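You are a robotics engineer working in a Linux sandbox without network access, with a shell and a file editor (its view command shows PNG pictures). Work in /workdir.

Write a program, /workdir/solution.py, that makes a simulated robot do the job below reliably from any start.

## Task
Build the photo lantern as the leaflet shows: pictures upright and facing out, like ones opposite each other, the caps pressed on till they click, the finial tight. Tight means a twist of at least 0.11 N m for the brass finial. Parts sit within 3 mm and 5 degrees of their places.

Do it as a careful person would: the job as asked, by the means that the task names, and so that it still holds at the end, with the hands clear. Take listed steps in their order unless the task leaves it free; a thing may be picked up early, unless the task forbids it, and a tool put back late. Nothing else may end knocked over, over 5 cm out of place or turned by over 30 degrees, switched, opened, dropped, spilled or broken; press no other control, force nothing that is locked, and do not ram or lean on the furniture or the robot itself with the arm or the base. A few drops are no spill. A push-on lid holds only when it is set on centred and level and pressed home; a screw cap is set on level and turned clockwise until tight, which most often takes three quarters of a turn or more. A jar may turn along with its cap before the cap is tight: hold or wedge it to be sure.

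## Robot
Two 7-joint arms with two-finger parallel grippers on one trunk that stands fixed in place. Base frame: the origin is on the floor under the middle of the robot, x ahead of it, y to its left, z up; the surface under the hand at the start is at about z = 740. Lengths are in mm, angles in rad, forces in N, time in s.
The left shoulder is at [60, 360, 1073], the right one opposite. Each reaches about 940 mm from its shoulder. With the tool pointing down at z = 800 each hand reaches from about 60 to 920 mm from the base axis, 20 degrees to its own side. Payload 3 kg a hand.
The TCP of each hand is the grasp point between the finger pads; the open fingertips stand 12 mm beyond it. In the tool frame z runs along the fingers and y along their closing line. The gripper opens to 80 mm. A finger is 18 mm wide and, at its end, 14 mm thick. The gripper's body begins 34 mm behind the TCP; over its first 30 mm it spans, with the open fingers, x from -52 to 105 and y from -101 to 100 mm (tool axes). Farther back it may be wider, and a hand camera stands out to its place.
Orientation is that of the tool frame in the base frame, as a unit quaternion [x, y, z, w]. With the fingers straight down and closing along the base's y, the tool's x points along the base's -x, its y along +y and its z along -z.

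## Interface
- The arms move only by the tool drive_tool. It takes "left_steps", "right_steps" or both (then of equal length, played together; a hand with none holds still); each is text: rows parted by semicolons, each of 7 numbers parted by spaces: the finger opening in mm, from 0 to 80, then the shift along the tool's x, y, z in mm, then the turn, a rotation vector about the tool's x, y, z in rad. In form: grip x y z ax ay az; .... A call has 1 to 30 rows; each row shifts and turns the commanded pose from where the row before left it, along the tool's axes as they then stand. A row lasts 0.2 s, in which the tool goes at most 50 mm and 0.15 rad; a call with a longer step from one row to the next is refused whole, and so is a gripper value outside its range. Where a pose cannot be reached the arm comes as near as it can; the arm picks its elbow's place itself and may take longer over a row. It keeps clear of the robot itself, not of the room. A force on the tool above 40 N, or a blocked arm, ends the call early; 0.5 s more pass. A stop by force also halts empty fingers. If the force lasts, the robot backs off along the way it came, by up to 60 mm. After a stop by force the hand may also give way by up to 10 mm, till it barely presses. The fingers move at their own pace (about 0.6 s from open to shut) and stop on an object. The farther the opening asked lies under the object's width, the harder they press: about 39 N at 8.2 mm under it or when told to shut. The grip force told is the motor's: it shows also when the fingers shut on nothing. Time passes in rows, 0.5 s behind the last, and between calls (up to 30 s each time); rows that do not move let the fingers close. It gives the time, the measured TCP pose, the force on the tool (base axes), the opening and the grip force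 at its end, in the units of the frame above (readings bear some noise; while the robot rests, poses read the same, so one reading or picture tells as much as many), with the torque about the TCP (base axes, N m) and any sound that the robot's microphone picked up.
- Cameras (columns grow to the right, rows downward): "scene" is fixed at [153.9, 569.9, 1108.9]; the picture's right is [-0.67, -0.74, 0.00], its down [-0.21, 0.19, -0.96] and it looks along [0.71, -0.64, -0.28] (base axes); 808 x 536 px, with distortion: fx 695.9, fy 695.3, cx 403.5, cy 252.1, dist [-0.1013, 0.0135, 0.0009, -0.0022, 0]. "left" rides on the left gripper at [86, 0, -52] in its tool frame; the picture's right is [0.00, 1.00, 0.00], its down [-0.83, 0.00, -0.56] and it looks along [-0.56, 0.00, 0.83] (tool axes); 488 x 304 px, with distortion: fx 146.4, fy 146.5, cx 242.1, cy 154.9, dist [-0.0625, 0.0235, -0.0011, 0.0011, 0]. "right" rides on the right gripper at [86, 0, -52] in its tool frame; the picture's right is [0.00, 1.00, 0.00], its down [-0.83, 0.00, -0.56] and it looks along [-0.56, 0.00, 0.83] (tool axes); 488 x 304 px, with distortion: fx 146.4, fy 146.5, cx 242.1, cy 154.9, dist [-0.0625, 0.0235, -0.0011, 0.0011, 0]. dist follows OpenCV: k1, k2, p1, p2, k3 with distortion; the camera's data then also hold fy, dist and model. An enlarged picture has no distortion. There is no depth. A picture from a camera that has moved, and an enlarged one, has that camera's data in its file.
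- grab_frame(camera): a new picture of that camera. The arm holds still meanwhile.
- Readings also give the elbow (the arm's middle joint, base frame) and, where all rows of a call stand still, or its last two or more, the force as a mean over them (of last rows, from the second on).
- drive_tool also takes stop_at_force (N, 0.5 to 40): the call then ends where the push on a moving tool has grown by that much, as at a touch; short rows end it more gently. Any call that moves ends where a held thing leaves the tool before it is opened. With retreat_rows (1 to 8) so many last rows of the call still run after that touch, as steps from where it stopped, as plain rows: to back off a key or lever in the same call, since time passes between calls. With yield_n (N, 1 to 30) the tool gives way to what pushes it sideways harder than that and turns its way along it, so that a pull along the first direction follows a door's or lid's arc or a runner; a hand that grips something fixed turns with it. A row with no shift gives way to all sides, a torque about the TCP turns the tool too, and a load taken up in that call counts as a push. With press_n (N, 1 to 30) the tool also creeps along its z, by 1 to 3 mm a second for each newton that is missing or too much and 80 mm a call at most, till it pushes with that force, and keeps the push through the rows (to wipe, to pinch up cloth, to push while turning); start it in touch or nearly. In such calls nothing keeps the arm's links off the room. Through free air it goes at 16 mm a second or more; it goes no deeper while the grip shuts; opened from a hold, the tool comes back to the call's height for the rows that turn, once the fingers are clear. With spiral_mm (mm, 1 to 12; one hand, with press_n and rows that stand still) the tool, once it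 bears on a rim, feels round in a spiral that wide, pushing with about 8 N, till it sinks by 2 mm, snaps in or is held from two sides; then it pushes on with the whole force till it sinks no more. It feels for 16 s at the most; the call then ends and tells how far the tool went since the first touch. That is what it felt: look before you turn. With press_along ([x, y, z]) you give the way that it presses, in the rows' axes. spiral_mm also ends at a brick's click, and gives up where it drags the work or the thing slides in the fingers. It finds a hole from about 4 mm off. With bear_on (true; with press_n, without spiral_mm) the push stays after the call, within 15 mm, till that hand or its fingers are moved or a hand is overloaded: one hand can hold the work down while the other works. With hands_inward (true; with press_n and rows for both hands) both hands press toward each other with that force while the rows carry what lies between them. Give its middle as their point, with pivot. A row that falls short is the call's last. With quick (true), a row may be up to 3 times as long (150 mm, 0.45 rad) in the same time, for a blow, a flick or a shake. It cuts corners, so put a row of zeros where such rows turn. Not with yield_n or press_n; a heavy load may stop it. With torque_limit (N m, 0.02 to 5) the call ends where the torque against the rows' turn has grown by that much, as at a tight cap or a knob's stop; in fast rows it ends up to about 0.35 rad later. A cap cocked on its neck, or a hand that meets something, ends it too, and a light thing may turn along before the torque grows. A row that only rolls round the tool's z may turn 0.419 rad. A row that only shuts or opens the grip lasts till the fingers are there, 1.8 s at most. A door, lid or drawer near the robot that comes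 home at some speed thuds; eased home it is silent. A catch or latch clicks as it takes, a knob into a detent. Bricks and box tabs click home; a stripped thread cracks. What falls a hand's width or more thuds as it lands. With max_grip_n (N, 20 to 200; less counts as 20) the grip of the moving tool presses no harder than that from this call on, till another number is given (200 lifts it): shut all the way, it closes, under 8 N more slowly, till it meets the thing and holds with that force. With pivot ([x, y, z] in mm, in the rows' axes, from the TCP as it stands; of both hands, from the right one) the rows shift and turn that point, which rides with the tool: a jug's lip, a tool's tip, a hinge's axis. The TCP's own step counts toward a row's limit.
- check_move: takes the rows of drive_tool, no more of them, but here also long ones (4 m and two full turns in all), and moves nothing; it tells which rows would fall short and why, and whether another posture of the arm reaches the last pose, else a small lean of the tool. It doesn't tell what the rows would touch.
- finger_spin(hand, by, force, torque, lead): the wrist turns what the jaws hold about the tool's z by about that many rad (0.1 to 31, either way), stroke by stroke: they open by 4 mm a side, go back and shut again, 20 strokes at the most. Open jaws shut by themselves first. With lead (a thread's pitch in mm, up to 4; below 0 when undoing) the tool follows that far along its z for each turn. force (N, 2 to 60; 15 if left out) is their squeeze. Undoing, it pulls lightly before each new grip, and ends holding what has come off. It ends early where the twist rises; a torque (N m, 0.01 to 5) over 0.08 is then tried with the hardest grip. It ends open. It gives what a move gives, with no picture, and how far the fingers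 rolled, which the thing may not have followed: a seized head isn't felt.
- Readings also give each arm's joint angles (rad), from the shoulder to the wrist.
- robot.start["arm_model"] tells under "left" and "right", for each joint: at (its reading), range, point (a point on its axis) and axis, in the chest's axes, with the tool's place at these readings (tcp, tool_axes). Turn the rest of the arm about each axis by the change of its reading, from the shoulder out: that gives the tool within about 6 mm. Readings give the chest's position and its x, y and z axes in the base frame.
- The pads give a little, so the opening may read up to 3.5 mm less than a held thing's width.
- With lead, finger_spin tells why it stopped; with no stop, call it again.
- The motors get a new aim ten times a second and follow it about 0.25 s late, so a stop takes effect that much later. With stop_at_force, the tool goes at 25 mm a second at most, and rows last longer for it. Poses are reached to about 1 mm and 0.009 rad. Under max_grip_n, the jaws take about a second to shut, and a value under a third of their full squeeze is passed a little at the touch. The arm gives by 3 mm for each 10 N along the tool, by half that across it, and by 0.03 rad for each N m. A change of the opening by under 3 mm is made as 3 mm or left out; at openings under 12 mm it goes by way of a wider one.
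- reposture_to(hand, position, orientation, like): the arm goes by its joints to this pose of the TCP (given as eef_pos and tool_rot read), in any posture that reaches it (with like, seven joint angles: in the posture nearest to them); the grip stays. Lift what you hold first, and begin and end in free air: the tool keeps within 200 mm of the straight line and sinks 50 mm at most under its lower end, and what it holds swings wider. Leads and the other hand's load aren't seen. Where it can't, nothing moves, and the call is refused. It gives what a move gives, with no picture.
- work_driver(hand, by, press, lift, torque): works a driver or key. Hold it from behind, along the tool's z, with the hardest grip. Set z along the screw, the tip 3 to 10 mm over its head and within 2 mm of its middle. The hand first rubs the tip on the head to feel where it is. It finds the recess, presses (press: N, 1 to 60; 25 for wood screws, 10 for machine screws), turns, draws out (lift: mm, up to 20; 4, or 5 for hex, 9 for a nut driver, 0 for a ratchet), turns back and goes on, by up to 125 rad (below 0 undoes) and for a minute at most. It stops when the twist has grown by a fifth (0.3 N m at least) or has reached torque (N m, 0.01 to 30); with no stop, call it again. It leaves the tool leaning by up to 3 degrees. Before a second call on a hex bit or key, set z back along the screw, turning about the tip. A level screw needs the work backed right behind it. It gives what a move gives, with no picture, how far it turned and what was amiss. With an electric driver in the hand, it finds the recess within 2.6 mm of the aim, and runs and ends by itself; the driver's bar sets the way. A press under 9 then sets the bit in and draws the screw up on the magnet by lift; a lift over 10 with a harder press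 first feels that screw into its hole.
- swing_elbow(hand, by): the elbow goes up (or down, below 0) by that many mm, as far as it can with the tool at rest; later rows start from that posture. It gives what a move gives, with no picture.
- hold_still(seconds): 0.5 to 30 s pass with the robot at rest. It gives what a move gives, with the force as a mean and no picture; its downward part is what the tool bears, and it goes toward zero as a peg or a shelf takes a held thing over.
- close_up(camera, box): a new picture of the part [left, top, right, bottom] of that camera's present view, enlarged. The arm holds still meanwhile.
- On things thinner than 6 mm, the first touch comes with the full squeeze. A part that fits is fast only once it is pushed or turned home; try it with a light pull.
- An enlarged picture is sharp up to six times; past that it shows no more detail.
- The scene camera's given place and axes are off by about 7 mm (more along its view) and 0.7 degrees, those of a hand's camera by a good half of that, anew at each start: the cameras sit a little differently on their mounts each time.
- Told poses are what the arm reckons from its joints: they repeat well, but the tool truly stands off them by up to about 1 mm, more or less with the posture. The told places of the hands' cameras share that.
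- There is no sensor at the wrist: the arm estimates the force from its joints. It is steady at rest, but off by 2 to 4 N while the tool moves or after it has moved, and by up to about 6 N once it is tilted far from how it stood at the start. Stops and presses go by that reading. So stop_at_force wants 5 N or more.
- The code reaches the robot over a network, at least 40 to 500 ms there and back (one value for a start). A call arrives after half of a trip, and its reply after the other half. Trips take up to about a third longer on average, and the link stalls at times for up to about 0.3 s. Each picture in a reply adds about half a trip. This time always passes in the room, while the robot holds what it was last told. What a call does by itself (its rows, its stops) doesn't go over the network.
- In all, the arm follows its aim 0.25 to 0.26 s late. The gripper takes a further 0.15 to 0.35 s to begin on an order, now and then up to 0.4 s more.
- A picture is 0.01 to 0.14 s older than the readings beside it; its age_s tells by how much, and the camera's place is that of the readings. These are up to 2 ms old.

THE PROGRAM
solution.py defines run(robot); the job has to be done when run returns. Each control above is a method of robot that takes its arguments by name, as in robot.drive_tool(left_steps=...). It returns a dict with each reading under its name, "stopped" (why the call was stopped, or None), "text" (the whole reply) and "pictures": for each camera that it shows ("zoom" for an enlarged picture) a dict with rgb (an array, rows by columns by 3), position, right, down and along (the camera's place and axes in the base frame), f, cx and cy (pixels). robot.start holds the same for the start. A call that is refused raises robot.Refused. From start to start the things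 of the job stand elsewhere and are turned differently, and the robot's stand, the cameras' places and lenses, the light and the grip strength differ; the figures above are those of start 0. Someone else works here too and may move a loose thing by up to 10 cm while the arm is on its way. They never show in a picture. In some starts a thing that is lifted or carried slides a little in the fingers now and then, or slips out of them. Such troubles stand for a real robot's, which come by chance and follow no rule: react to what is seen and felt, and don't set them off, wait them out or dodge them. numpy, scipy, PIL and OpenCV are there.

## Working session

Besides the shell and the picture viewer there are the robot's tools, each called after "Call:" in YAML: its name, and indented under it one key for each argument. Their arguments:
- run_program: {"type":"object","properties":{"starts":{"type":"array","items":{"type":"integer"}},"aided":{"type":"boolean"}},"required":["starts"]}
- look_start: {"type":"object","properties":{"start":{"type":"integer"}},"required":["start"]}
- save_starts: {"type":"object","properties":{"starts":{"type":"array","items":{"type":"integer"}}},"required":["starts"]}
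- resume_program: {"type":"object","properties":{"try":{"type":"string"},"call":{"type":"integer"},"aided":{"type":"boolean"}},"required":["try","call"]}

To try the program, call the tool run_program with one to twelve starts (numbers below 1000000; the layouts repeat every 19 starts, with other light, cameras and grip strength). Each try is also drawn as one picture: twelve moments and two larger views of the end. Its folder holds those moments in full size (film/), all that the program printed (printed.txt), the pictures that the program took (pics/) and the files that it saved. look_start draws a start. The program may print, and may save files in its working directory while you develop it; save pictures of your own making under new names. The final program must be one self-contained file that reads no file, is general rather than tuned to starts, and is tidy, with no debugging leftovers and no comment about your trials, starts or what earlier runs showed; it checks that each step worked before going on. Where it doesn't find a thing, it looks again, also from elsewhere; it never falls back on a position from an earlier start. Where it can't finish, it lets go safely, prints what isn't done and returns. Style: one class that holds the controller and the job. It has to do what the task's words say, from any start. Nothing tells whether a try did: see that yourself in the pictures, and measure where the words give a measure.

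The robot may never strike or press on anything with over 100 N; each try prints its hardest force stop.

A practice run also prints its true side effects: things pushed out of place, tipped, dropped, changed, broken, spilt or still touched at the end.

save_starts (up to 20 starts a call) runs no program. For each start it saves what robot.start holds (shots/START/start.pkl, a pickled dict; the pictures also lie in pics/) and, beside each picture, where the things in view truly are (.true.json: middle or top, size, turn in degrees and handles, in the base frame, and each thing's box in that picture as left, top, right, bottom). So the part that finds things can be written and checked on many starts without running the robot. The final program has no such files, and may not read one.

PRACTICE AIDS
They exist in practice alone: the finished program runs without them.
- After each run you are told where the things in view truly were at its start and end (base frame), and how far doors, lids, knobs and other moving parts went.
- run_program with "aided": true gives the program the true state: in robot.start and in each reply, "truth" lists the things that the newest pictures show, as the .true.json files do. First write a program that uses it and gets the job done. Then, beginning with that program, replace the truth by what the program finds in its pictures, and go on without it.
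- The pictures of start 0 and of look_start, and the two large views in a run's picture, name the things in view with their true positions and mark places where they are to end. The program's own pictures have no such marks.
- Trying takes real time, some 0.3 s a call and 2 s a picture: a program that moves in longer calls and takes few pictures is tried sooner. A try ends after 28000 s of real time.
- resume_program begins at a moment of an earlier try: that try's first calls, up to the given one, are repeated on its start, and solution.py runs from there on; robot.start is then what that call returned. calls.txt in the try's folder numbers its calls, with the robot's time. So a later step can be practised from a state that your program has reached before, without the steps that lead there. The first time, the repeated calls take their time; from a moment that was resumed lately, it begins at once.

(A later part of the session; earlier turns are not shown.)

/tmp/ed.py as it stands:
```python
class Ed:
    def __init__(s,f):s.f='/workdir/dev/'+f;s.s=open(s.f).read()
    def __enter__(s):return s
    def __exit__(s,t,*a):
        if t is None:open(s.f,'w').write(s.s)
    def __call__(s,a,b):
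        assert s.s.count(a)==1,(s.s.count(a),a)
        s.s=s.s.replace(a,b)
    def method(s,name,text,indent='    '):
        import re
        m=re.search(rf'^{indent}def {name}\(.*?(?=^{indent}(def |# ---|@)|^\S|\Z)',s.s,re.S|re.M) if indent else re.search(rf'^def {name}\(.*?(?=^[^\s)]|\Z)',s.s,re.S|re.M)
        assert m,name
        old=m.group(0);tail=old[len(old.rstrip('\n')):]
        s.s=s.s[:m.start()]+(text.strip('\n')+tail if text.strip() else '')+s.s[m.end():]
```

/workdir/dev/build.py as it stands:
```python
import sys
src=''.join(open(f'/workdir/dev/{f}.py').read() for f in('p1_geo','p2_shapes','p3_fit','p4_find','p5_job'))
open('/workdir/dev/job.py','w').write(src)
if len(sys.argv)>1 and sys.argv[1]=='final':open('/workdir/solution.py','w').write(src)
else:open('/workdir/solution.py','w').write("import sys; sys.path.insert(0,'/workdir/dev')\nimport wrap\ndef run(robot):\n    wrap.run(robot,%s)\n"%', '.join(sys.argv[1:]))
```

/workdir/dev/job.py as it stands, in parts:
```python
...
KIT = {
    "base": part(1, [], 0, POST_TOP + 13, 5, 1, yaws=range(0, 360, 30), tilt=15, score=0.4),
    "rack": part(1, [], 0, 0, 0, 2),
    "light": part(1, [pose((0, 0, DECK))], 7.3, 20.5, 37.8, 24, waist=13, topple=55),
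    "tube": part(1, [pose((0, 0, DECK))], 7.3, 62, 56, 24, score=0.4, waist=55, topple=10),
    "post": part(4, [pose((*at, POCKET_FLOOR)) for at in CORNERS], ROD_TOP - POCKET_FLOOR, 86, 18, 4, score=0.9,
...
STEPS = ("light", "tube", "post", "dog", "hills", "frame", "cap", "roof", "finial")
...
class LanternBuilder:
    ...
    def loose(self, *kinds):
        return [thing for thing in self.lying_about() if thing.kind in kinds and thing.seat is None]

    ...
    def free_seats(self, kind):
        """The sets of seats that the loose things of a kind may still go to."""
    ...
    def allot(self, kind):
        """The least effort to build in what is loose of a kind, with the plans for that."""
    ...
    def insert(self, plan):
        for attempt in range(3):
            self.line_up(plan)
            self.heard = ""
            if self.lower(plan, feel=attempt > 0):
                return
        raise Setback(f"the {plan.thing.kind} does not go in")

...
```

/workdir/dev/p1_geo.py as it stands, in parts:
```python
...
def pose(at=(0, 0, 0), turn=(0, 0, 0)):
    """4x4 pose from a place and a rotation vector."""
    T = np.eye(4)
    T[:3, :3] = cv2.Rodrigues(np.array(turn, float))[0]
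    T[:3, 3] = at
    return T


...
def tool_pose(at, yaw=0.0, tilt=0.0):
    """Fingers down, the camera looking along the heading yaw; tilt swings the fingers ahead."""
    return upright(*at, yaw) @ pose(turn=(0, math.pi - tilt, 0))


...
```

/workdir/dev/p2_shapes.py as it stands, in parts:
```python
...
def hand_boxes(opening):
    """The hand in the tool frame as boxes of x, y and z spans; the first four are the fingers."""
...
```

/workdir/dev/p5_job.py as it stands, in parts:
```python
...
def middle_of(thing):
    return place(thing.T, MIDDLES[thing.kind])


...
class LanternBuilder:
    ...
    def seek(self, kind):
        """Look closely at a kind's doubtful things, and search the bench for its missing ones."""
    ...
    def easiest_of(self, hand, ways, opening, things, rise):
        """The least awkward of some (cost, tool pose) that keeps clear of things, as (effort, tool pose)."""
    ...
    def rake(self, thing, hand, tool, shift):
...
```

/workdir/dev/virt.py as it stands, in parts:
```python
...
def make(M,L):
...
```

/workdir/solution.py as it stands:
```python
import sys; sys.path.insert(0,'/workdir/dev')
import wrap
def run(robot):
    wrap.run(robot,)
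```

```bash
cd /workdir/dev; cat > /tmp/t12.py <<'EOF'
import sys,time;sys.path.insert(0,'/workdir/dev')
from virt import *
import job,cProfile,pstats
b=make(job,8)
for kind in job.STEPS[:6]:
    for i in range(job.KIT[kind].count):
        t=b.loose(kind)[0];s=b.free_seats(kind)[0][0];t.T=b.base.T@s;t.seat=s;t.fast=True
p=cProfile.Profile();p.enable();print(b.allot('cap')[0]);b=make(job,7);print(b.allot('dog')[0]);p.disable();pstats.Stats(p).sort_stats('cumtime').print_stats(16)
EOF
python3 /tmp/t12.py | cut -c1-130 | grep -v "^$"
```

```text
25.567367765817895
1011.5181485237324
         4127268 function calls in 29.779 seconds
   Ordered by: cumulative time
   List reduced from 185 to 16 due to restriction <16>
   ncalls  tottime  percall  cumtime  percall filename:lineno(function)
        2    0.000    0.000   29.776   14.888 /workdir/dev/job.py:1452(allot)
        5    0.000    0.000   29.776    5.955 /workdir/dev/job.py:1441(share_out)
        5    0.024    0.005   29.775    5.955 /workdir/dev/job.py:1401(plan)
     1836    0.119    0.000   29.671    0.016 /workdir/dev/job.py:1392(easiest)
     1836    0.072    0.000   29.162    0.016 /workdir/dev/job.py:1378(easiest_of)
     3533    0.185    0.000   27.694    0.008 /workdir/dev/job.py:1361(clearance)
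     3533    1.850    0.001   24.884    0.007 /workdir/dev/job.py:1343(nearness)
     3533    9.156    0.003   20.617    0.006 /workdir/dev/job.py:321(box_distance)
      480    0.006    0.000   18.449    0.038 /workdir/dev/job.py:1411(<lambda>)
   101775   11.541    0.000   11.541    0.000 {method 'reduce' of 'numpy.ufunc' objects}
     3533    0.012    0.000    8.432    0.002 {method 'max' of 'numpy.ndarray' objects}
     3533    0.135    0.000    2.097    0.001 /workdir/dev/job.py:1353(wrist_room)
    40704    0.046    0.000    1.413    0.000 {built-in method builtins.sorted}
    22686    0.013    0.000    1.365    0.000 /workdir/dev/job.py:1381(<genexpr>)
```

```bash
cd /workdir/dev; cat > /tmp/e.py <<'EOF'
import sys;sys.path.insert(0,'/tmp')
from ed import Ed
with Ed('p2_shapes.py') as e:
    e.method('box_distance','''
def box_distance(boxes, points, way):
    """Least distance from boxes to points that pass by them along a way; below zero inside one."""
    spans, points = boxes.transpose(1, 2, 0)[..., None].astype(np.float32), points.T.astype(np.float32)
    ahead = np.maximum(spans[2] - points[2], 0)
    outside = [np.abs(at + ahead * float(rate) - (low + high) / 2) - (high - low) / 2
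               for at, rate, (low, high) in zip(points, way / way[2], spans)]
    worst = float(functools.reduce(np.maximum, outside).min(initial=math.inf))
    return worst if worst < 0 else math.sqrt(sum(np.maximum(d, 0) ** 2 for d in outside).min(initial=math.inf))
''',indent='')
with Ed('p5_job.py') as e:
    e("""        near = np.abs(points[:, :2] - (28, 0)) < (100 + 130 * abs(T[2, 0]), 122)
        return box_distance(hand_boxes(opening), points[near.all(axis=1) & (points[:, 2] < 32)], -T[2, :3])
""","""        x, y, z = points.T
        near = (np.abs(x - 28) < 100 + 130 * abs(T[2, 0])) & (np.abs(y) < 122) & (z < 32)
        return box_distance(hand_boxes(opening), points[near], -T[2, :3])
""")
EOF
python3 /tmp/e.py; python3 build.py; python3 /tmp/t12.py | cut -c1-130 | grep -v "^$" | head -17
```

```text
25.567368227242017
1011.5181485237324
         4055730 function calls in 9.086 seconds
   Ordered by: cumulative time
   List reduced from 181 to 16 due to restriction <16>
   ncalls  tottime  percall  cumtime  percall filename:lineno(function)
        2    0.000    0.000    9.083    4.542 /workdir/dev/job.py:1453(allot)
        5    0.000    0.000    9.083    1.817 /workdir/dev/job.py:1442(share_out)
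        5    0.019    0.004    9.082    1.816 /workdir/dev/job.py:1402(plan)
     1836    0.116    0.000    8.992    0.005 /workdir/dev/job.py:1393(easiest)
     1836    0.034    0.000    8.477    0.005 /workdir/dev/job.py:1379(easiest_of)
     3533    0.145    0.000    7.002    0.002 /workdir/dev/job.py:1362(clearance)
      480    0.004    0.000    5.663    0.012 /workdir/dev/job.py:1412(<lambda>)
     3533    0.845    0.000    4.748    0.001 /workdir/dev/job.py:1343(nearness)
     3533    1.687    0.000    2.365    0.001 /workdir/dev/job.py:321(box_distance)
     3533    0.110    0.000    1.737    0.000 /workdir/dev/job.py:1354(wrist_room)
    40704    0.030    0.000    1.452    0.000 {built-in method builtins.sorted}
```

```bash
cd /workdir/dev; grep "^====" /workdir/runs/035_start101/log.txt; cat > /tmp/x.py <<'EOF'
def main(b):
    b.seek('hills');b.take_stock=lambda:None
    for yaw,tilt,force,shift in [(-90,0,7,(0,-20,0)),(-90,20,7,(0,-20,0)),(-90,20,14,(0,20,0)),(-90,35,7,(15,-15,0))]:
        t=b.loose('hills')[0];m=middle_of(t);hand=b.hands[0];shift=np.array(shift,float)
        tool=tool_pose((*m[:2],b.table+2.4),yaw*DEG,tilt*DEG)@pose((-5*np.sign(tilt),0,-FINGER_TIP))
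        c=[b.easiest_of(hand,[(0,pose(s*shift)@tool)],0,[o for o in b.things if o is not t],30)[0] for s in(0,1)]
        print(yaw,tilt,force,shift,np.round(c))
        if max(c)==math.inf:continue
        p=b.press;b.press=lambda h,f,r:p(h,force,r)
        b.rake(t,hand,tool,shift);b.press=p;b.seek('hills');print('  moved',middle_of(b.loose('hills')[0])-m)
EOF
```

```text
==== hills call 699 real 0 cpu 0
==== hills call 787 real 163 cpu 52
==== hills call 818 real 196 cpu 56
==== hills call 849 real 228 cpu 61
```

```bash
cd /workdir/dev; sed -n '1p;$p' /workdir/runs/035_start101/calls.txt; python3 build.py "'035_start101',849,'/tmp/x.py'"
```

```text
1 1.7 s drive_tool
866 1413.9 s drive_tool
```

Call:
resume_program:
  try: "035_start101"
  call: 849

```text
start 101: the program ran to its end; ended at 1394 s after 11 calls; force stops 0; side effects: none; picture: runs/036_start101/film.png
truly, at the start (base frame, mm): lantern base middle [707.0, 35.0, 804.0], turned -97.0 degrees; battery tea light middle [680.0, 176.0, 760.0], turned -168.0 degrees; diffuser tube middle [671.0, 267.0, 775.0], turned -169.0 degrees; top frame middle [680.0, -286.0, 752.0], turned -99.0 degrees; lantern roof middle [721.0, -162.0, 766.0], turned -84.0 degrees; corner post middle [827.0, -78.0, 798.0], turned -84.0 degrees; dog picture pane middle [742.0, 308.0, 791.0], turned -89.0 degrees; corner post middle [833.0, -134.0, 798.0], turned -84.0 degrees; hills picture pane middle [745.0, 196.0, 791.0], turned -89.0 degrees; corner post middle [839.0, -190.0, 798.0], turned -84.0 degrees; dog picture pane middle [835.0, 198.0, 791.0], turned -89.0 degrees; corner post middle [845.0, -245.0, 798.0], turned -84.0 degrees; hills picture pane middle [832.0, 310.0, 791.0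], turned -89.0 degrees; push cap middle [591.0, 82.0, 747.0], turned 161.0 degrees; push cap middle [596.0, 47.0, 747.0], turned 152.0 degrees; push cap middle [579.0, 4.0, 747.0], turned 161.0 degrees
truly, at the end (base frame, mm): lantern base middle [707.0, 35.0, 804.0], turned -97.0 degrees; diffuser tube middle [708.0, 35.0, 799.0], turned 124.0 degrees; top frame middle [680.0, -286.0, 752.0], turned -99.0 degrees; lantern roof middle [721.0, -162.0, 766.0], turned -84.0 degrees; corner post middle [758.0, 74.0, 805.0], turned -96.0 degrees; dog picture pane middle [753.0, 30.0, 807.0], turned 83.0 degrees; corner post middle [657.0, -4.0, 805.0], turned -8.0 degrees; hills picture pane middle [833.0, 105.0, 741.0], turned -89.0 degrees; corner post middle [669.0, 85.0, 805.0], turned -8.0 degrees; dog picture pane middle [663.0, 40.0, 807.0], turned -97.0 degrees; corner post middle [746.0, -15.0, 805.0], turned -7.0 degrees; hills picture pane middle [701.0, -10.0, 807.0], turned -7.0 degrees; push cap middle [591.0, 82.0, 747.0], turned 161.0 degrees; push cap middle [596.0, 47.0, 747.0], turned 152.0 degrees; push cap middle [579.0, 4.0, 747.0], turned 161.0 degrees; push cap middle [590.0, -111.0, 747.0], turned 174.0 degrees
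-90 0 7 [  0. -20.   0.] [inf inf]
-90 20 7 [  0. -20.   0.] [inf inf]
-90 20 14 [ 0. 20.  0.] [inf inf]
-90 35 7 [ 15. -15.   0.] [inf inf]
```

```bash
cd /workdir/dev; cat > /tmp/x.py <<'EOF'
def main(b):
    b.seek('hills');b.take_stock=lambda:None
    for tilts,force,shift in [((20,),7,(0,-20,0)),((0,),7,(10,10,0)),((20,),14,(0,-20,0)),((40,-40),7,(0,20,0))]:
        t=b.loose('hills')[0];m=middle_of(t);hand=b.hands[0];shift=np.array(shift,float);O=[]
        for yaw,tilt,dx,dy in itertools.product(range(0,360,15),tilts,(-20,0,20),(-20,0,20)):
            tool=tool_pose((m[0]+dx,m[1]+dy,b.table+2.4),yaw*DEG,tilt*DEG)@pose((-5*np.sign(tilt),0,-FINGER_TIP))
            O.append((max(b.easiest_of(hand,[(math.hypot(dx,dy)/10,pose(s*shift)@tool)],0,[o for o in b.things if o is not t],30)[0] for s in(0,1)),yaw,tilt,dx,dy,tool))
        o=min(O,key=lambda o:o[0]);print(force,shift,np.round(o[:5]))
        if o[0]==math.inf:continue
        p=b.press;b.press=lambda h,f,r:p(h,force,r)
        b.rake(t,hand,o[5],shift);b.press=p;b.seek('hills');print('  moved',middle_of(b.loose('hills')[0])-m)
EOF
```

```text
(no output)
```

Call:
resume_program:
  try: "035_start101"
  call: 849

```text
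start 101: the program ran to its end; ended at 1394 s after 11 calls; force stops 0; side effects: none; picture: runs/037_start101/film.png
truly, at the start (base frame, mm): lantern base middle [707.0, 35.0, 804.0], turned -97.0 degrees; battery tea light middle [680.0, 176.0, 760.0], turned -168.0 degrees; diffuser tube middle [671.0, 267.0, 775.0], turned -169.0 degrees; top frame middle [680.0, -286.0, 752.0], turned -99.0 degrees; lantern roof middle [721.0, -162.0, 766.0], turned -84.0 degrees; corner post middle [827.0, -78.0, 798.0], turned -84.0 degrees; dog picture pane middle [742.0, 308.0, 791.0], turned -89.0 degrees; corner post middle [833.0, -134.0, 798.0], turned -84.0 degrees; hills picture pane middle [745.0, 196.0, 791.0], turned -89.0 degrees; corner post middle [839.0, -190.0, 798.0], turned -84.0 degrees; dog picture pane middle [835.0, 198.0, 791.0], turned -89.0 degrees; corner post middle [845.0, -245.0, 798.0], turned -84.0 degrees; hills picture pane middle [832.0, 310.0, 791.0], turned -89.0 degrees; push cap middle [591.0, 82.0, 747.0], turned 161.0 degrees; push cap middle [596.0, 47.0, 747.0], turned 152.0 degrees; push cap middle [579.0, 4.0, 747.0], turned 161.0 degrees
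truly, at the end (base frame, mm): lantern base middle [707.0, 35.0, 804.0], turned -97.0 degrees; diffuser tube middle [708.0, 35.0, 799.0], turned 124.0 degrees; top frame middle [680.0, -286.0, 752.0], turned -99.0 degrees; lantern roof middle [721.0, -162.0, 766.0], turned -84.0 degrees; corner post middle [758.0, 74.0, 805.0], turned -96.0 degrees; dog picture pane middle [753.0, 30.0, 807.0], turned 83.0 degrees; corner post middle [657.0, -4.0, 805.0], turned -8.0 degrees; hills picture pane middle [833.0, 105.0, 741.0], turned -89.0 degrees; corner post middle [669.0, 85.0, 805.0], turned -8.0 degrees; dog picture pane middle [663.0, 40.0, 807.0], turned -97.0 degrees; corner post middle [746.0, -15.0, 805.0], turned -7.0 degrees; hills picture pane middle [701.0, -10.0, 807.0], turned -7.0 degrees; push cap middle [591.0, 82.0, 747.0], turned 161.0 degrees; push cap middle [596.0, 47.0, 747.0], turned 152.0 degrees; push cap middle [579.0, 4.0, 747.0], turned 161.0 degrees; push cap middle [590.0, -111.0, 747.0], turned 174.0 degrees
7 [  0. -20.   0.] [ inf   0.  20. -20. -20.]
7 [10. 10.  0.] [ inf   0.   0. -20. -20.]
14 [  0. -20.   0.] [ inf   0.  20. -20. -20.]
7 [ 0. 20.  0.] [ inf   0.  40. -20. -20.]
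```

```bash
cd /workdir/dev && wc -l p?_*.py && ls && cat /tmp/x.py
```

```text
   209 p1_geo.py
   121 p2_shapes.py
   159 p3_fit.py
   194 p4_find.py
  1442 p5_job.py
   973 p5_old.py
  3098 total
__pycache__
around.sh
bak
bak2
build.py
fits.py
job.py
kin.py
layouts.pkl
lib.py
lk.py
mont.py
off.py
p1_geo.py
p2_shapes.py
p3_fit.py
p4_find.py
p5_job.py
p5_old.py
sum.sh
sv.py
virt.py
wrap.py
def main(b):
    b.seek('hills');b.take_stock=lambda:None
    for tilts,force,shift in [((20,),7,(0,-20,0)),((0,),7,(10,10,0)),((20,),14,(0,-20,0)),((40,-40),7,(0,20,0))]:
        t=b.loose('hills')[0];m=middle_of(t);hand=b.hands[0];shift=np.array(shift,float);O=[]
        for yaw,tilt,dx,dy in itertools.product(range(0,360,15),tilts,(-20,0,20),(-20,0,20)):
            tool=tool_pose((m[0]+dx,m[1]+dy,b.table+2.4),yaw*DEG,tilt*DEG)@pose((-5*np.sign(tilt),0,-FINGER_TIP))
            O.append((max(b.easiest_of(hand,[(math.hypot(dx,dy)/10,pose(s*shift)@tool)],0,[o for o in b.things if o is not t],30)[0] for s in(0,1)),yaw,tilt,dx,dy,tool))
        o=min(O,key=lambda o:o[0]);print(force,shift,np.round(o[:5]))
        if o[0]==math.inf:continue
        p=b.press;b.press=lambda h,f,r:p(h,force,r)
        b.rake(t,hand,o[5],shift);b.press=p;b.seek('hills');print('  moved',middle_of(b.loose('hills')[0])-m)
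```

```bash
cd /workdir/dev && sed -n 1,520p p5_job.py
```

```text
# ---------------------------------------------------------------- the job

def part(count, seats, entry, height, width, folds, yaws=(0,), spots=((0, 0, 0),), spare=14, tilt=50, score=0.6,
         rest=2.3, waist=None, topple=5, skew=90):
    """A kind of part.

    entry, rest: how far over its seat it first meets the lantern, and at most comes to rest.
    height, spots, yaws, tilt: where and how it is held; waist, skew: where, and how far askew, once it has fallen.
    folds: into how many like turns it falls. topple: from what lean it drops back on its foot.
    """
    return Record(**locals())


SIDES = [upright(0, 0, DECK, k * 90 * DEG) @ pose((-ROD, 0, 0)) for k in range(4)]
PANE = dict(entry=POST_TOP - DECK, height=84.5, width=2.4, folds=1, yaws=(90, -90), spare=10, score=0.55,
            spots=[(0, 0, 0), (0, -18, 0), (0, 18, 0)], waist=43)
KIT = {
    "base": part(1, [], 0, POST_TOP + 13, 5, 1, yaws=range(0, 360, 30), tilt=15, score=0.4),
    "rack": part(1, [], 0, 0, 0, 2),
    "light": part(1, [pose((0, 0, DECK))], 7.3, 20.5, 37.8, 24, waist=13, topple=55),
    "tube": part(1, [pose((0, 0, DECK))], 7.3, 62, 56, 24, score=0.4, waist=55, topple=10),
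    "post": part(4, [pose((*at, POCKET_FLOOR)) for at in CORNERS], ROD_TOP - POCKET_FLOOR, 86, 18, 4, score=0.9,
                 waist=72, topple=3, skew=30),
    "dog": part(2, SIDES, **PANE),
    "hills": part(2, SIDES, **PANE),
    "frame": part(1, [pose((0, 0, POST_TOP))], ROD_TOP - POST_TOP, 6.5, 25, 4, yaws=(90, -90),
                  spots=[(45.5, 0, 0), (45.5, 0, 6.5)]),
    "cap": part(4, [pose((*at, FRAME_TOP)) for at in CORNERS], ROD_TOP - FRAME_TOP, 14.5, 14.8, 24, rest=3.0,
                waist=9, topple=15),
    "roof": part(1, [pose((0, 0, FRAME_TOP - 7))], 7, 43.5, 21.6, 4, yaws=range(0, 90, 15), waist=41,
                 topple=50, skew=0),
    "finial": part(1, [pose((0, 0, NECK_TOP))], 8.2, 13.5, 24, 24, tilt=0, rest=7.2, waist=8, topple=38),
}
STEPS = ("light", "tube", "post", "dog", "hills", "frame", "cap", "roof", "finial")
PANES = ("dog", "hills")
TWO_ENDED = ("post", "tube")
HOLDERS = {"rack": PANES, "board": ("post",)}
SLOTS = [upright(x, y, 0, yaw) for x in (-45, 45) for y in (-56, 56) for yaw in (0, math.pi)]
UPPER_ARM, FOREARM, FULL_STRETCH, WRIST_RADIUS = 326.6, 392.8, 712.0, 57.0
TABLE_EDGE, WALL = 550.0, -485.0
AWKWARD, OUT_OF_REACH = 12.0, 1000.0
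MOUNT_SPREAD = np.array([4, 4, 6, 0.005, 0.005, 0.005])
SCENE_SPREAD = np.array([16, 16, 16, 0.012, 0.012, 0.012])
POSE_SPREAD = np.array([0.3, 0.3, 0.3, 0.0007, 0.0007, 0.0007])
AIM_SCATTER = np.diag([0.4, 0.4, 0.4, 0.003, 0.003, 0.003]) ** 2
STILL = np.zeros(6)
Setback = RuntimeError


def item(kind, T):
    """A thing on the bench. Once built in, seat is its pose on the base and fast tells that it needs no more;
    a doubtful one needs a close look."""
    return Record(kind=kind, T=T, seat=None, fast=False, doubtful=False)


def make_plan(cost, hand, thing, take, put, grip):
    """How a thing is moved.

    take, grip: the tool's pose on it, as it stands and as it is counted once held; put: the tool's pose at the goal.
    host, seat, entry: what it goes into, where, and how deep; origin: where it is set down otherwise.
    """
    kit = KIT[thing.kind]
    return Record(cost=cost, hand=hand, thing=thing, take=inv(thing.T) @ take, put=put, grip=grip, hold=inv(grip),
                  host=None, seat=None, entry=kit.entry, origin=thing.T, edgewise=False,
                  opening=kit.width + kit.spare, widths=(max(kit.width - 5, 0.5), kit.width + 2))


def middle_of(thing):
    return place(thing.T, MIDDLES[thing.kind])


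def has_fallen(thing):
    """Whether a thing has to be set up before it can be built in."""
    return bool(KIT[thing.kind].waist) and lean_of(thing.T) > (8 if thing.kind in PANES else 25) * DEG


@contextlib.contextmanager
def supposing(things, poses):
    """For a while, count some things as having other poses."""
    before = [thing.T for thing in things]
    for thing, T in zip(things, poses):
        thing.T = T
    yield
    for thing, T in zip(things, before):
        thing.T = T


class LanternBuilder:
    """Finds the kit, then takes one part after the other, lines it up by eye and seats it by feel."""

    def __init__(self, robot):
        self.robot = robot
        self.state = dict(robot.start)
        self.lenses = {name: dict(picture, rgb=None, size=np.array(picture["rgb"].shape[1::-1]))
                       for name, picture in robot.start["pictures"].items()}
        self.mounts = {name: np.zeros(6) for name in self.lenses}
        self.scene_helps = False
        self.hands = []
        for name, side in (("left", 1), ("right", -1)):
            shoulder = np.add(robot.start["chest position"], robot.start["arm_model"][name]["point"][1])
            self.hands.append(Record(name=name, side=side, shoulder=shoulder, grip=80.0, load=None, hold=None,
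                                     plan=None, calibrated=False))
            self.forget_aim(self.hands[-1])
        self.table = 740.0
        self.things, self.underlays = [], []
        self.base = self.handled = None
        self.greys = {}
        self.drawn = set()
        self.failed = []
        self.remedies = []
        self.heard = ""

    # ------------------------------------------------------------ moving

    def call(self, control, **arguments):
        try:
            reply = getattr(self.robot, control)(**arguments)
        except self.robot.Refused as refusal:
            raise Setback(f"{control} was refused: {refusal}") from refusal
        self.state.update(reply)
        self.heard += str(reply.get("heard", ""))
        for hand in self.hands:
            if hand.load:
                hand.load.T = self.tool(hand) @ hand.hold
        return reply

    def read(self, hand, name):
        return self.state[f"{hand.name}_{name}"]

    def tool(self, hand):
        return pose(self.read(hand, "eef_pos"), Rotation.from_quat(self.read(hand, "tool_rot")).as_rotvec())

    def forget_aim(self, hand):
        hand.aim, hand.doubt = self.tool(hand), AIM_SCATTER.copy()

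    def note_aim(self, hand, aim):
        """The joints stop in small steps round the commanded pose: a Kalman filter keeps track of the latter."""
        carry = np.eye(6)
        carry[:3, 3:] = np.cross(np.eye(3), aim[:3, 3] - hand.aim[:3, 3]).T
        doubt = carry @ hand.doubt @ carry.T + 0.01 * AIM_SCATTER
        T = self.tool(hand)
        miss = np.r_[T[:3, 3] - aim[:3, 3], turn_of(T @ inv(aim))]
        if miss @ np.linalg.solve(doubt + AIM_SCATTER, miss) > 45:
            return self.forget_aim(hand)
        gain = doubt @ np.linalg.inv(doubt + AIM_SCATTER)
        fix = gain @ miss
        hand.aim, hand.doubt = pose(aim[:3, 3] + fix[:3], fix[3:]) @ pose(-aim[:3, 3]) @ aim, doubt - gain @ doubt

    def grips(self, plan):
        """Whether the fingers stand as wide as they do on the plan's thing."""
        return plan.widths[0] < self.read(plan.hand, "width") < plan.widths[1]

    def drive(self, hand, rows, **options):
        """Play rows; gives why they were stopped, or None."""
        for first in range(0, len(rows), 30):
            some = rows[first:first + 30]
            text = ";".join(" ".join(f"{v:.6f}" for v in (hand.grip, *row)) for row in some)
            stopped = self.call("drive_tool", **{hand.name + "_steps": text}, **options)["stopped"]
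            if stopped or "press_n" in options:
                self.forget_aim(hand)
            elif np.any(some):
                self.note_aim(hand, functools.reduce(np.matmul, [pose(row[:3], row[3:]) for row in some], hand.aim))
            if hand.load and not self.grips(hand.plan):
                hand.load, hand.plan.thing.doubtful = None, True
                if hand.plan.host is self.base and self.off_seat(hand.plan, hand.plan.thing.T)[0] < 40:
                    self.leave_in_seat(hand.plan)
                raise Setback(f"the {hand.plan.thing.kind} has slipped out")
            if stopped:
                return stopped
        return None

    @staticmethod
    def rows_to(hand, path, step):
        """Rows that lead straight from pose to pose, at most step mm each."""
        T, rows = hand.aim, []
        for goal in path:
            distance, angle = gap(T, goal)
            n = max(1, math.ceil(distance / step), math.ceil(angle / 0.14))
            shift, turn = (goal[:3, 3] - T[:3, 3]) / n, turn_of(inv(T) @ goal) / n
            for _ in range(n):
                rows.append((*(shift @ T[:3, :3]), *turn))
                T = pose(shift) @ T @ pose(turn=turn)
        return rows

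    def go(self, hand, path, step=45.0, **options):
        return self.drive(hand, self.rows_to(hand, path, step) + [STILL] * (0 if options else 2), **options)

    def set_grip(self, hand, opening):
        hand.grip = min(80.0, opening)
        self.drive(hand, [STILL] * 2)

    def press(self, hand, force, rows, **options):
        """Push straight down with this force through some rows."""
        down = [float(v) for v in -UP @ self.tool(hand)[:3, :3]]
        self.drive(hand, rows, press_n=force, press_along=down, **options)

    @staticmethod
    def stretch(hand, T):
        """How far the wrist has to be from the shoulder for this tool pose."""
        away = T[:3, 3] - 207 * T[:3, 2] - hand.shoulder
        along = away @ T[:3, 2]
        return math.hypot(along, np.linalg.norm(away - along * T[:3, 2]) - 88)

    @staticmethod
    def forearm(hand, T):
        """The forearm's axes (along, to its left, above it) at a tool pose, with the elbow up."""
        fingers, away = T[:3, 2], T[:3, 3] - 207 * T[:3, 2] - hand.shoulder
        away = away - 88 * unit(away - (away @ fingers) * fingers)
        length = np.linalg.norm(away)
        corner = np.clip((length ** 2 + FOREARM ** 2 - UPPER_ARM ** 2) / (2 * length * FOREARM), -1, 1)
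        pitch = math.asin(away[2] / length) - math.acos(corner) - 12 * DEG
        return (upright(0, 0, 0, math.atan2(away[1], away[0])) @ pose(turn=(0, -pitch, 0)))[:3, :3].T

    def bend(self, hand, T):
        """How far the tool has to point above the forearm's line; 0 if it points below."""
        along, _, above = self.forearm(hand, T) @ T[:3, 2]
        return math.acos(min(along, 1.0)) if above > 0 else 0.0

    def wrist(self, hand, T):
        """The middles of balls that cover the wrist, whose hub stands out to the right, and the forearm's end."""
        axes = self.forearm(hand, T)
        _, left, above = axes @ T[:3, 2]
        aside = unit(np.array([0, above, -left]) @ axes) * (-1 if above > abs(left) else 1)
        joint = T[:3, 3] - 207 * T[:3, 2]
        hub = joint - 88 * np.cross(aside, T[:3, 2])
        return np.vstack([joint, hub + np.array([(0, 0), (40, 0), (80, 0), (65, -70), (30, -140)]) @ (aside, axes[0])])

    @staticmethod
    def twist(hand, T):
        """The tool's heading, and how far that is from the middle of the last joint's range."""
        away = T[:3, 3] - hand.shoulder
        middle = math.atan2(away[1], away[0]) - hand.side * 45 * DEG
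        off = wrap(math.atan2(-T[0, 1], T[1, 1]) - middle)
        return middle + off, off

    def drawn_in(self, hand, T, limit=FULL_STRETCH - 12):
        """The pose, drawn toward the shoulder as far as the arm's length and the leaflet ask, and off the wall."""
        back = pose((*(5 * unit(hand.shoulder[:2] - T[:2, 3])), 0))
        for _ in range(60):
            if self.stretch(hand, T) < limit and self.nearness(T, hand.grip, self.all_of("leaflet")) > 12:
                break
            T = back @ T
        return pose((0, max(WALL + WRIST_RADIUS - 10 - self.wrist(hand, T)[:, 1].min(), 0), 0)) @ T

    def lifted(self, hand, T):
        """The pose, raised till the hand and its load pass over everything on the bench."""
        points = hand_corners(hand.grip)
        if hand.load:
            points = np.vstack([points, place(hand.hold, SKINS[hand.load.kind])])
        tops = [place(thing.T, SKINS[thing.kind])[:, 2].max() for thing in self.lying_about() if thing.kind != "leaflet"]
        lowest = min(place(T, points)[:, 2].min(), self.wrist(hand, T)[:, 2].min() - WRIST_RADIUS)
        return raised(T, max(0.0, max(tops + [self.table + ROD_TOP]) + 18 - lowest))

    def raise_elbow(self, hand):
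        """An elbow drifts sideways from move to move: swing it back up, so that it keeps off the wall."""
        lift, swivel = self.read(hand, "joint angles")[1:3]
        if abs(swivel) > 0.3 and lift > 0.3 and self.stretch(hand, hand.aim) < FULL_STRETCH - 10:
            self.call("swing_elbow", hand=hand.name, by=100)
            self.drive(hand, [STILL] * 2)
            self.forget_aim(hand)

    def travel(self, hand, goal):
        """Up, across and down to just over goal, turning the way that the last joint allows."""
        here = hand.aim
        ends = [self.lifted(hand, T) for T in (here, goal)]
        yaws = [self.twist(hand, T)[0] for T in ends]
        first, last = (pose(turn=(0, 0, -yaw))[:3, :3] @ T[:3, :3] for yaw, T in zip(yaws, ends))
        swing = Rotation.from_matrix(first.T @ last).as_rotvec()
        n = 1 + int(max(gap(*ends)[0] / 42, (abs(yaws[1] - yaws[0]) + np.linalg.norm(swing)) / 0.15))
        path = [self.drawn_in(hand, ends[0], FULL_STRETCH)] if gap(here, ends[0])[0] > 1 else []
        for s in np.arange(1, n) / n:
            T = upright(*(ends[0][:3, 3] * (1 - s) + ends[1][:3, 3] * s), yaws[0] * (1 - s) + yaws[1] * s)
            T[:3, :3] = T[:3, :3] @ first @ pose(turn=swing * s)[:3, :3]
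            path.append(self.drawn_in(hand, self.lifted(hand, T)))
        path.append(self.drawn_in(hand, ends[1], FULL_STRETCH + 1))
        stopped = self.go(hand, path)
        if stopped:
            raise Setback(f"stopped on the way: {stopped}")
        if gap(self.tool(hand), path[-1])[0] > 8:
            raise Setback("the arm does not get there")
        self.raise_elbow(hand)

    def park(self, hand):
        rest = tool_pose((470, 330, self.table + 500) if hand.side > 0 else (600, -320, self.table + 400))
        if gap(self.tool(hand), rest)[0] > 20:
            self.travel(hand, rest)

    def other(self, hand):
        return self.hands[hand is self.hands[0]]

    def nearest_hand(self, at):
        return min(self.hands, key=lambda hand: math.dist(at, hand.shoulder))

    # ------------------------------------------------------------ looking

    def lying_about(self):
        return [thing for thing in self.things if all(thing is not hand.load for hand in self.hands)]

    def snap(self, camera, points, margin=10.0):
        """An enlarged picture that takes in these points."""
        lens = self.lenses[camera]
        hand = next((hand for hand in self.hands if hand.name == camera), None)
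        if hand:
            told = self.tool(hand) @ CAMERA_MOUNT
        else:
            told = pose(lens["position"])
            told[:3, :3] = np.array([lens[k] for k in ("right", "down", "along")]).T
        error = pose(self.mounts[camera][:3], self.mounts[camera][3:])
        local = place(inv(told @ error), np.reshape(points, (-1, 3)))
        depth = np.maximum(local[:, 2:], 20.0)
        ray = np.clip(local[:, :2] / depth, -1.7, 1.7)
        r2 = (ray ** 2).sum(axis=1, keepdims=True)
        pixels = (lens["cx"], lens["cy"]) + lens["f"] * ray * (1 + lens["dist"][0] * r2 + lens["dist"][1] * r2 ** 2)
        border = lens["f"] * margin / depth
        low, high = (np.clip(p, 0, lens["size"]) for p in ((pixels - border).min(axis=0), (pixels + border).max(axis=0)))
        half = lens["size"] / 2 * np.clip(((high - low) / lens["size"]).max(), 1 / 6, 0.62)
        middle = np.clip((low + high) / 2, half, lens["size"] - half)
        picture = self.call("close_up", camera=camera, box=[int(v) for v in (*(middle - half), *(middle + half))])
        view = make_view(picture["pictures"]["zoom"], camera, self.read(hand, "eef_pos") if hand else None)
        view.T = view.told @ error
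        view.opening = self.read(hand, "width") if hand else None
        view.hands = [(hand_shape(self.read(h, "width"), h is hand), self.tool(h)) for h in self.hands]
        return view

    def snap_thing(self, camera, thing, margin=10.0):
        return self.snap(camera, place(thing.T, SKINS[thing.kind][::5]), margin)

    def sight(self, view, thing, moves):
        """A thing as it should show in a view, with whatever may stand in its way."""
        eye, middle = view.T[:3, 3], thing.T[:3, 3]
        line = eye + np.outer(np.linspace(0, 1, 25), middle - eye)
        others = [(SHAPES[other.kind], other.T) for other in self.things if other is not thing
                  and np.linalg.norm(line - other.T[:3, 3], axis=1).min() < 190 and other.kind != "leaflet"]
        return sighting(view, SHAPES[thing.kind], thing.T, moves, others + view.hands)

    def shift_thing(self, thing, T):
        """Note a thing's new pose; what is built on the base goes along with it."""
        if thing is self.base:
            for other in self.things:
                if other.seat is not None:
                    other.T = T @ inv(thing.T) @ other.T
        thing.T = T

    def locate(self, thing, views, reach, turn=0.12, rise=0.0, lean=0.0, slack=0.4, **scoring):
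        """Fit a thing's pose to views, looking so far round its present one; gives the pose and its support."""
        spans = {0: (reach, reach / 8), 1: (reach, reach / 8)}
        leans = lean_of(thing.T) > 25 * DEG
        if KIT[thing.kind].folds <= 4 or leans:
            spans[5] = (turn, turn / 4)
        if rise > 2:
            spans[2] = (rise, rise / 4)
        frame = pose(middle_of(thing)) if leans else thing.T
        values = {"thing": np.zeros(6)}
        sightings = [self.sight(view, thing, [("thing", frame, 1)]) for view in views]
        vote(sightings, values, "thing", spans, 1.5 * reach + 30 * turn)
        sway = max(lean, 0.03 * (thing.kind in PANES and not leans))
        spread = [reach, reach, max(rise, 0.3), lean, sway, turn if 5 in spans else 0]
        radii = (6, 4, 2.5, 1.5, 1.2) if lean else (2.5, 1.5, 1.0, 0.7)
        refine(sightings, values, {"thing": np.array(spread)}, radii, slack)
        self.judge(sightings, values)
        return moved(sightings[0], values), support_of(sightings, **scoring)

    def judge(self, sightings, values):
        return support_of(sightings)

    def survey(self, attempt, masked):
        """Colour plans of the bench from both sides, by the hands that are free, without the masked things."""
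        free = [hand for hand in self.hands if not hand.load]
        masked = [*masked, *(hand.load for hand in self.hands if hand.load)]
        x, y = ((620, 190), (660, 260), (570, 130))[attempt % 3]
        plans = []
        for side in (1, -1):
            hand = max(free, key=lambda hand: hand.side * side)
            self.park(self.other(hand))
            hand.grip = 80.0
            across = side * y if hand.side == side else side * 40
            self.travel(hand, tool_pose((x, across, self.table + 290), tilt=12 * DEG))
            views = [self.snap(hand.name, [(ahead, across + aside, self.table + 20)], margin)
                     for ahead, margin in ((650, 135), (880, 135)) for aside in (-250, 0, 230)]
            plans.append(colour_plan(views, self.table, masked))
            self.greys[hand.name] = plans[-1].grey
        return plans

    def pin_down(self, thing, views):
        """The best fit round a rough pose, begun anew from beside it while the support is poor."""
        rough, best = thing.T, (thing.T, -1.0)
        for yaw in (0, 30, -30) if thing.kind == "post" else (0,):
            for x, y in ((0, 0), (6, 0), (-6, 0), (0, 6), (0, -6)):
                thing.T = rough @ upright(x, y, 0, yaw * DEG)
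                fit = self.locate(thing, views, 8, 0.2)
                if fit[1] > best[1] + 0.08:
                    best = fit
                if best[1] > 0.72 or thing.kind in ("cap", "finial"):
                    return best
        return best

    def find(self, kind, plans, count):
        """Add up to count things of a kind, at the best places in the plans that nothing else takes."""
        views = [view for plan in plans for view in plan.views]
        found = []
        for score, T in propose(plans, kind, count + 6):
            thing = item(kind, T)
            if score > KIT[kind].score and not self.taken(thing, found):
                thing.T, support = self.pin_down(thing, views)
                thing.merit = score + support * (kind not in ("cap", "finial"))
                if (support > 0.5 or kind != "frame") and not self.taken(thing, found):
                    found.append(thing)
        self.things += sorted(found, key=lambda thing: -thing.merit)[:count]

    def behind_leaflet(self, T):
        spots = [place(inv(leaflet.T), T[:3, 3]) for leaflet in self.all_of("leaflet")]
        return any(x > -10 and abs(y) < 285 for x, y, _ in spots)

    def taken(self, thing, more):
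        """Whether a thing's place is within another one, or behind the leaflet."""
        for other in self.loose("base", *STEPS) + self.built() + more:
            size = np.abs(SKINS[other.kind][:, :2]).max(axis=0) * (2 if other.kind == thing.kind else 1) + 6
            away = np.abs(place(inv(other.T), thing.T[:3, 3])[:2])
            away = away if KIT[other.kind].folds <= 4 else np.linalg.norm(away)
            if (away < size).all():
                return True
        return self.behind_leaflet(thing.T)

    def find_base(self):
        """Look for the base where it was, then round about or all over the bench; gives the plans that show it."""
        base = self.base or item("base", np.eye(4))
        known, spent = base.T, [thing for thing in self.loose(*STEPS) if not has_fallen(thing)]
        self.things = [thing for thing in self.things if all(thing is not other for other in spent)]
        for attempt in range(3):
            plans = self.survey(attempt, [])
            views = [view for plan in plans for view in plan.views]
            if self.base:
                near = [T for _, T in propose(plans, "base", 12) if math.dist(T[:2, 3], known[:2, 3]) < 130]
                places = [known] + [upright(*T[:3, 3], yaw_of(known) + yaw * DEG)
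                                    for T in near + [known] for yaw in (0, 12, -12, 24, -24, 36, -36, 45)]
            else:
                places = [T for score, T in propose(plans, "base", 4) if score > KIT["base"].score]
            best = (known, 0.5)
            for T in places:
                if best[1] < 0.8 or not self.base:
                    self.shift_thing(base, T)
                    best = max(best, self.locate(base, views, 8), key=lambda fit: fit[1])
            self.shift_thing(base, best[0])
            if best[1] > 0.5:
                self.things += [] if self.base else [base]
                self.base = base
                return plans
        raise Setback("the base is not to be seen")

    def find_leaflet(self, plans):
        places = [T for _, T in propose(plans, "leaflet", 6) if T[0, 3] > self.base.T[0, 3] + 50]
        if places and not self.all_of("leaflet"):
            self.things.append(item("leaflet", places[0] @ pose(turn=(0, LEAFLET_LEAN, 0))))

    def take_stock(self):
        """Find the base and every part that is still loose."""
        known = [thing for thing in self.loose(*STEPS) if not thing.doubtful and lean_of(thing.T) < 0.06]
        first = not self.all_of(*STEPS)
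        plans = self.find_base()
        if self.built():
            masked = self.built() + [hand.load for hand in self.hands if hand.load]
            plans = [colour_plan(plan.views, self.table, masked) for plan in plans]
        for attempt in (1, 2, None) if first else (None,):
            for kind in ("frame", "roof", "tube", "light", "dog", "hills", "post", "finial", "cap"):
                if self.missing(kind):
                    self.find(kind, plans, self.missing(kind))
            if attempt is None or not any(self.missing(kind) for kind in STEPS):
                break
            plans = self.survey(attempt, [])
        for thing in self.loose(*STEPS):
            thing.doubtful = not first and not any(
                other.kind == thing.kind and np.linalg.norm(other.T[:3, 3] - thing.T[:3, 3]) < 6 for other in known)
        self.note_holders([view for plan in plans for view in plan.views])

    def note_holders(self, views):
        """The rack, the board and the frame's strips lie under their parts, or else where these were."""
        self.underlays = self.underlays or [item("frame", frame.T) for frame in self.loose("frame")]
        panes, posts = self.loose(*PANES), [thing for thing in self.loose("post") if not thing.doubtful]
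        if len(posts) == 4 or not self.all_of("board"):
            self.things = [thing for thing in self.things if thing.kind != "board"]
            self.things += [item("board", upright(*post.T[:3, 3], yaw_of(post.T))) for post in posts]
        if len(panes) == 4 or panes and not self.all_of("rack"):
            middle = np.mean([pane.T[:3, 3] for pane in panes], axis=0)
            self.things = [thing for thing in self.things if thing.kind != "rack"]
            self.things.append(item("rack", upright(*middle, np.median([yaw_of(pane.T) for pane in panes]))))
        for rack in self.all_of("rack"):
            rack.T = self.trace(rack, views)

    def trace(self, rack, views):
        """Where the rack is: near its last place, or else within a hand's width of that; its last place if unseen."""
        T, support = self.locate(rack, views, 12)
        for x, y in itertools.product((0, -60, 60), repeat=2):
            if support > 0.5:
                break
            T = pose((x, y, 0)) @ rack.T
            for reach, turn in ((45, 0.25), (12, 0.12)):
                with supposing([rack], [T]):
                    T, support = self.locate(rack, views, reach, turn)
        return T if support > 0.5 else rack.T

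    def examine(self, guess):
        """Look closely from several sides at where a thing is guessed to be, and note what lies there, if anything."""
        kind, at = guess.kind, middle_of(guess)
        hand = self.nearest_hand(at)
        self.park(self.other(hand))
        hand.grip, views = 80.0, []
        sides, margin = ((50, -20, -90, -160), 40) if kind in PANES else ((50, -20, -90), 22)
        for yaw in math.atan2(*(at - hand.shoulder)[1::-1]) + hand.side * np.array(sides) * DEG:
            spot = place(upright(*at[:2], self.table, yaw), (-30, 0, 160))
            self.travel(hand, self.drawn_in(hand, tool_pose(spot, yaw)))
            views.append(self.snap(hand.name, (*at[:2], self.table + 20), np.ptp(SKINS[kind], axis=0).max() / 2 + margin))
        thing = (self.make_out_pane if kind in PANES else self.make_out)(guess, views)
        if thing and all(math.dist(middle_of(thing), middle_of(other)) > 10 for other in self.all_of(*STEPS)):
            self.things.append(thing)

    def make_out_pane(self, guess, views):
        """Try the guess and the rack's slots; else it may lie any way: search for it by colour. None if none fits."""
        kind, at = guess.kind, middle_of(guess)
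        for view in views:
            free = unmasked(view, self.all_of("leaflet", "light", "tube", *PANES))
```

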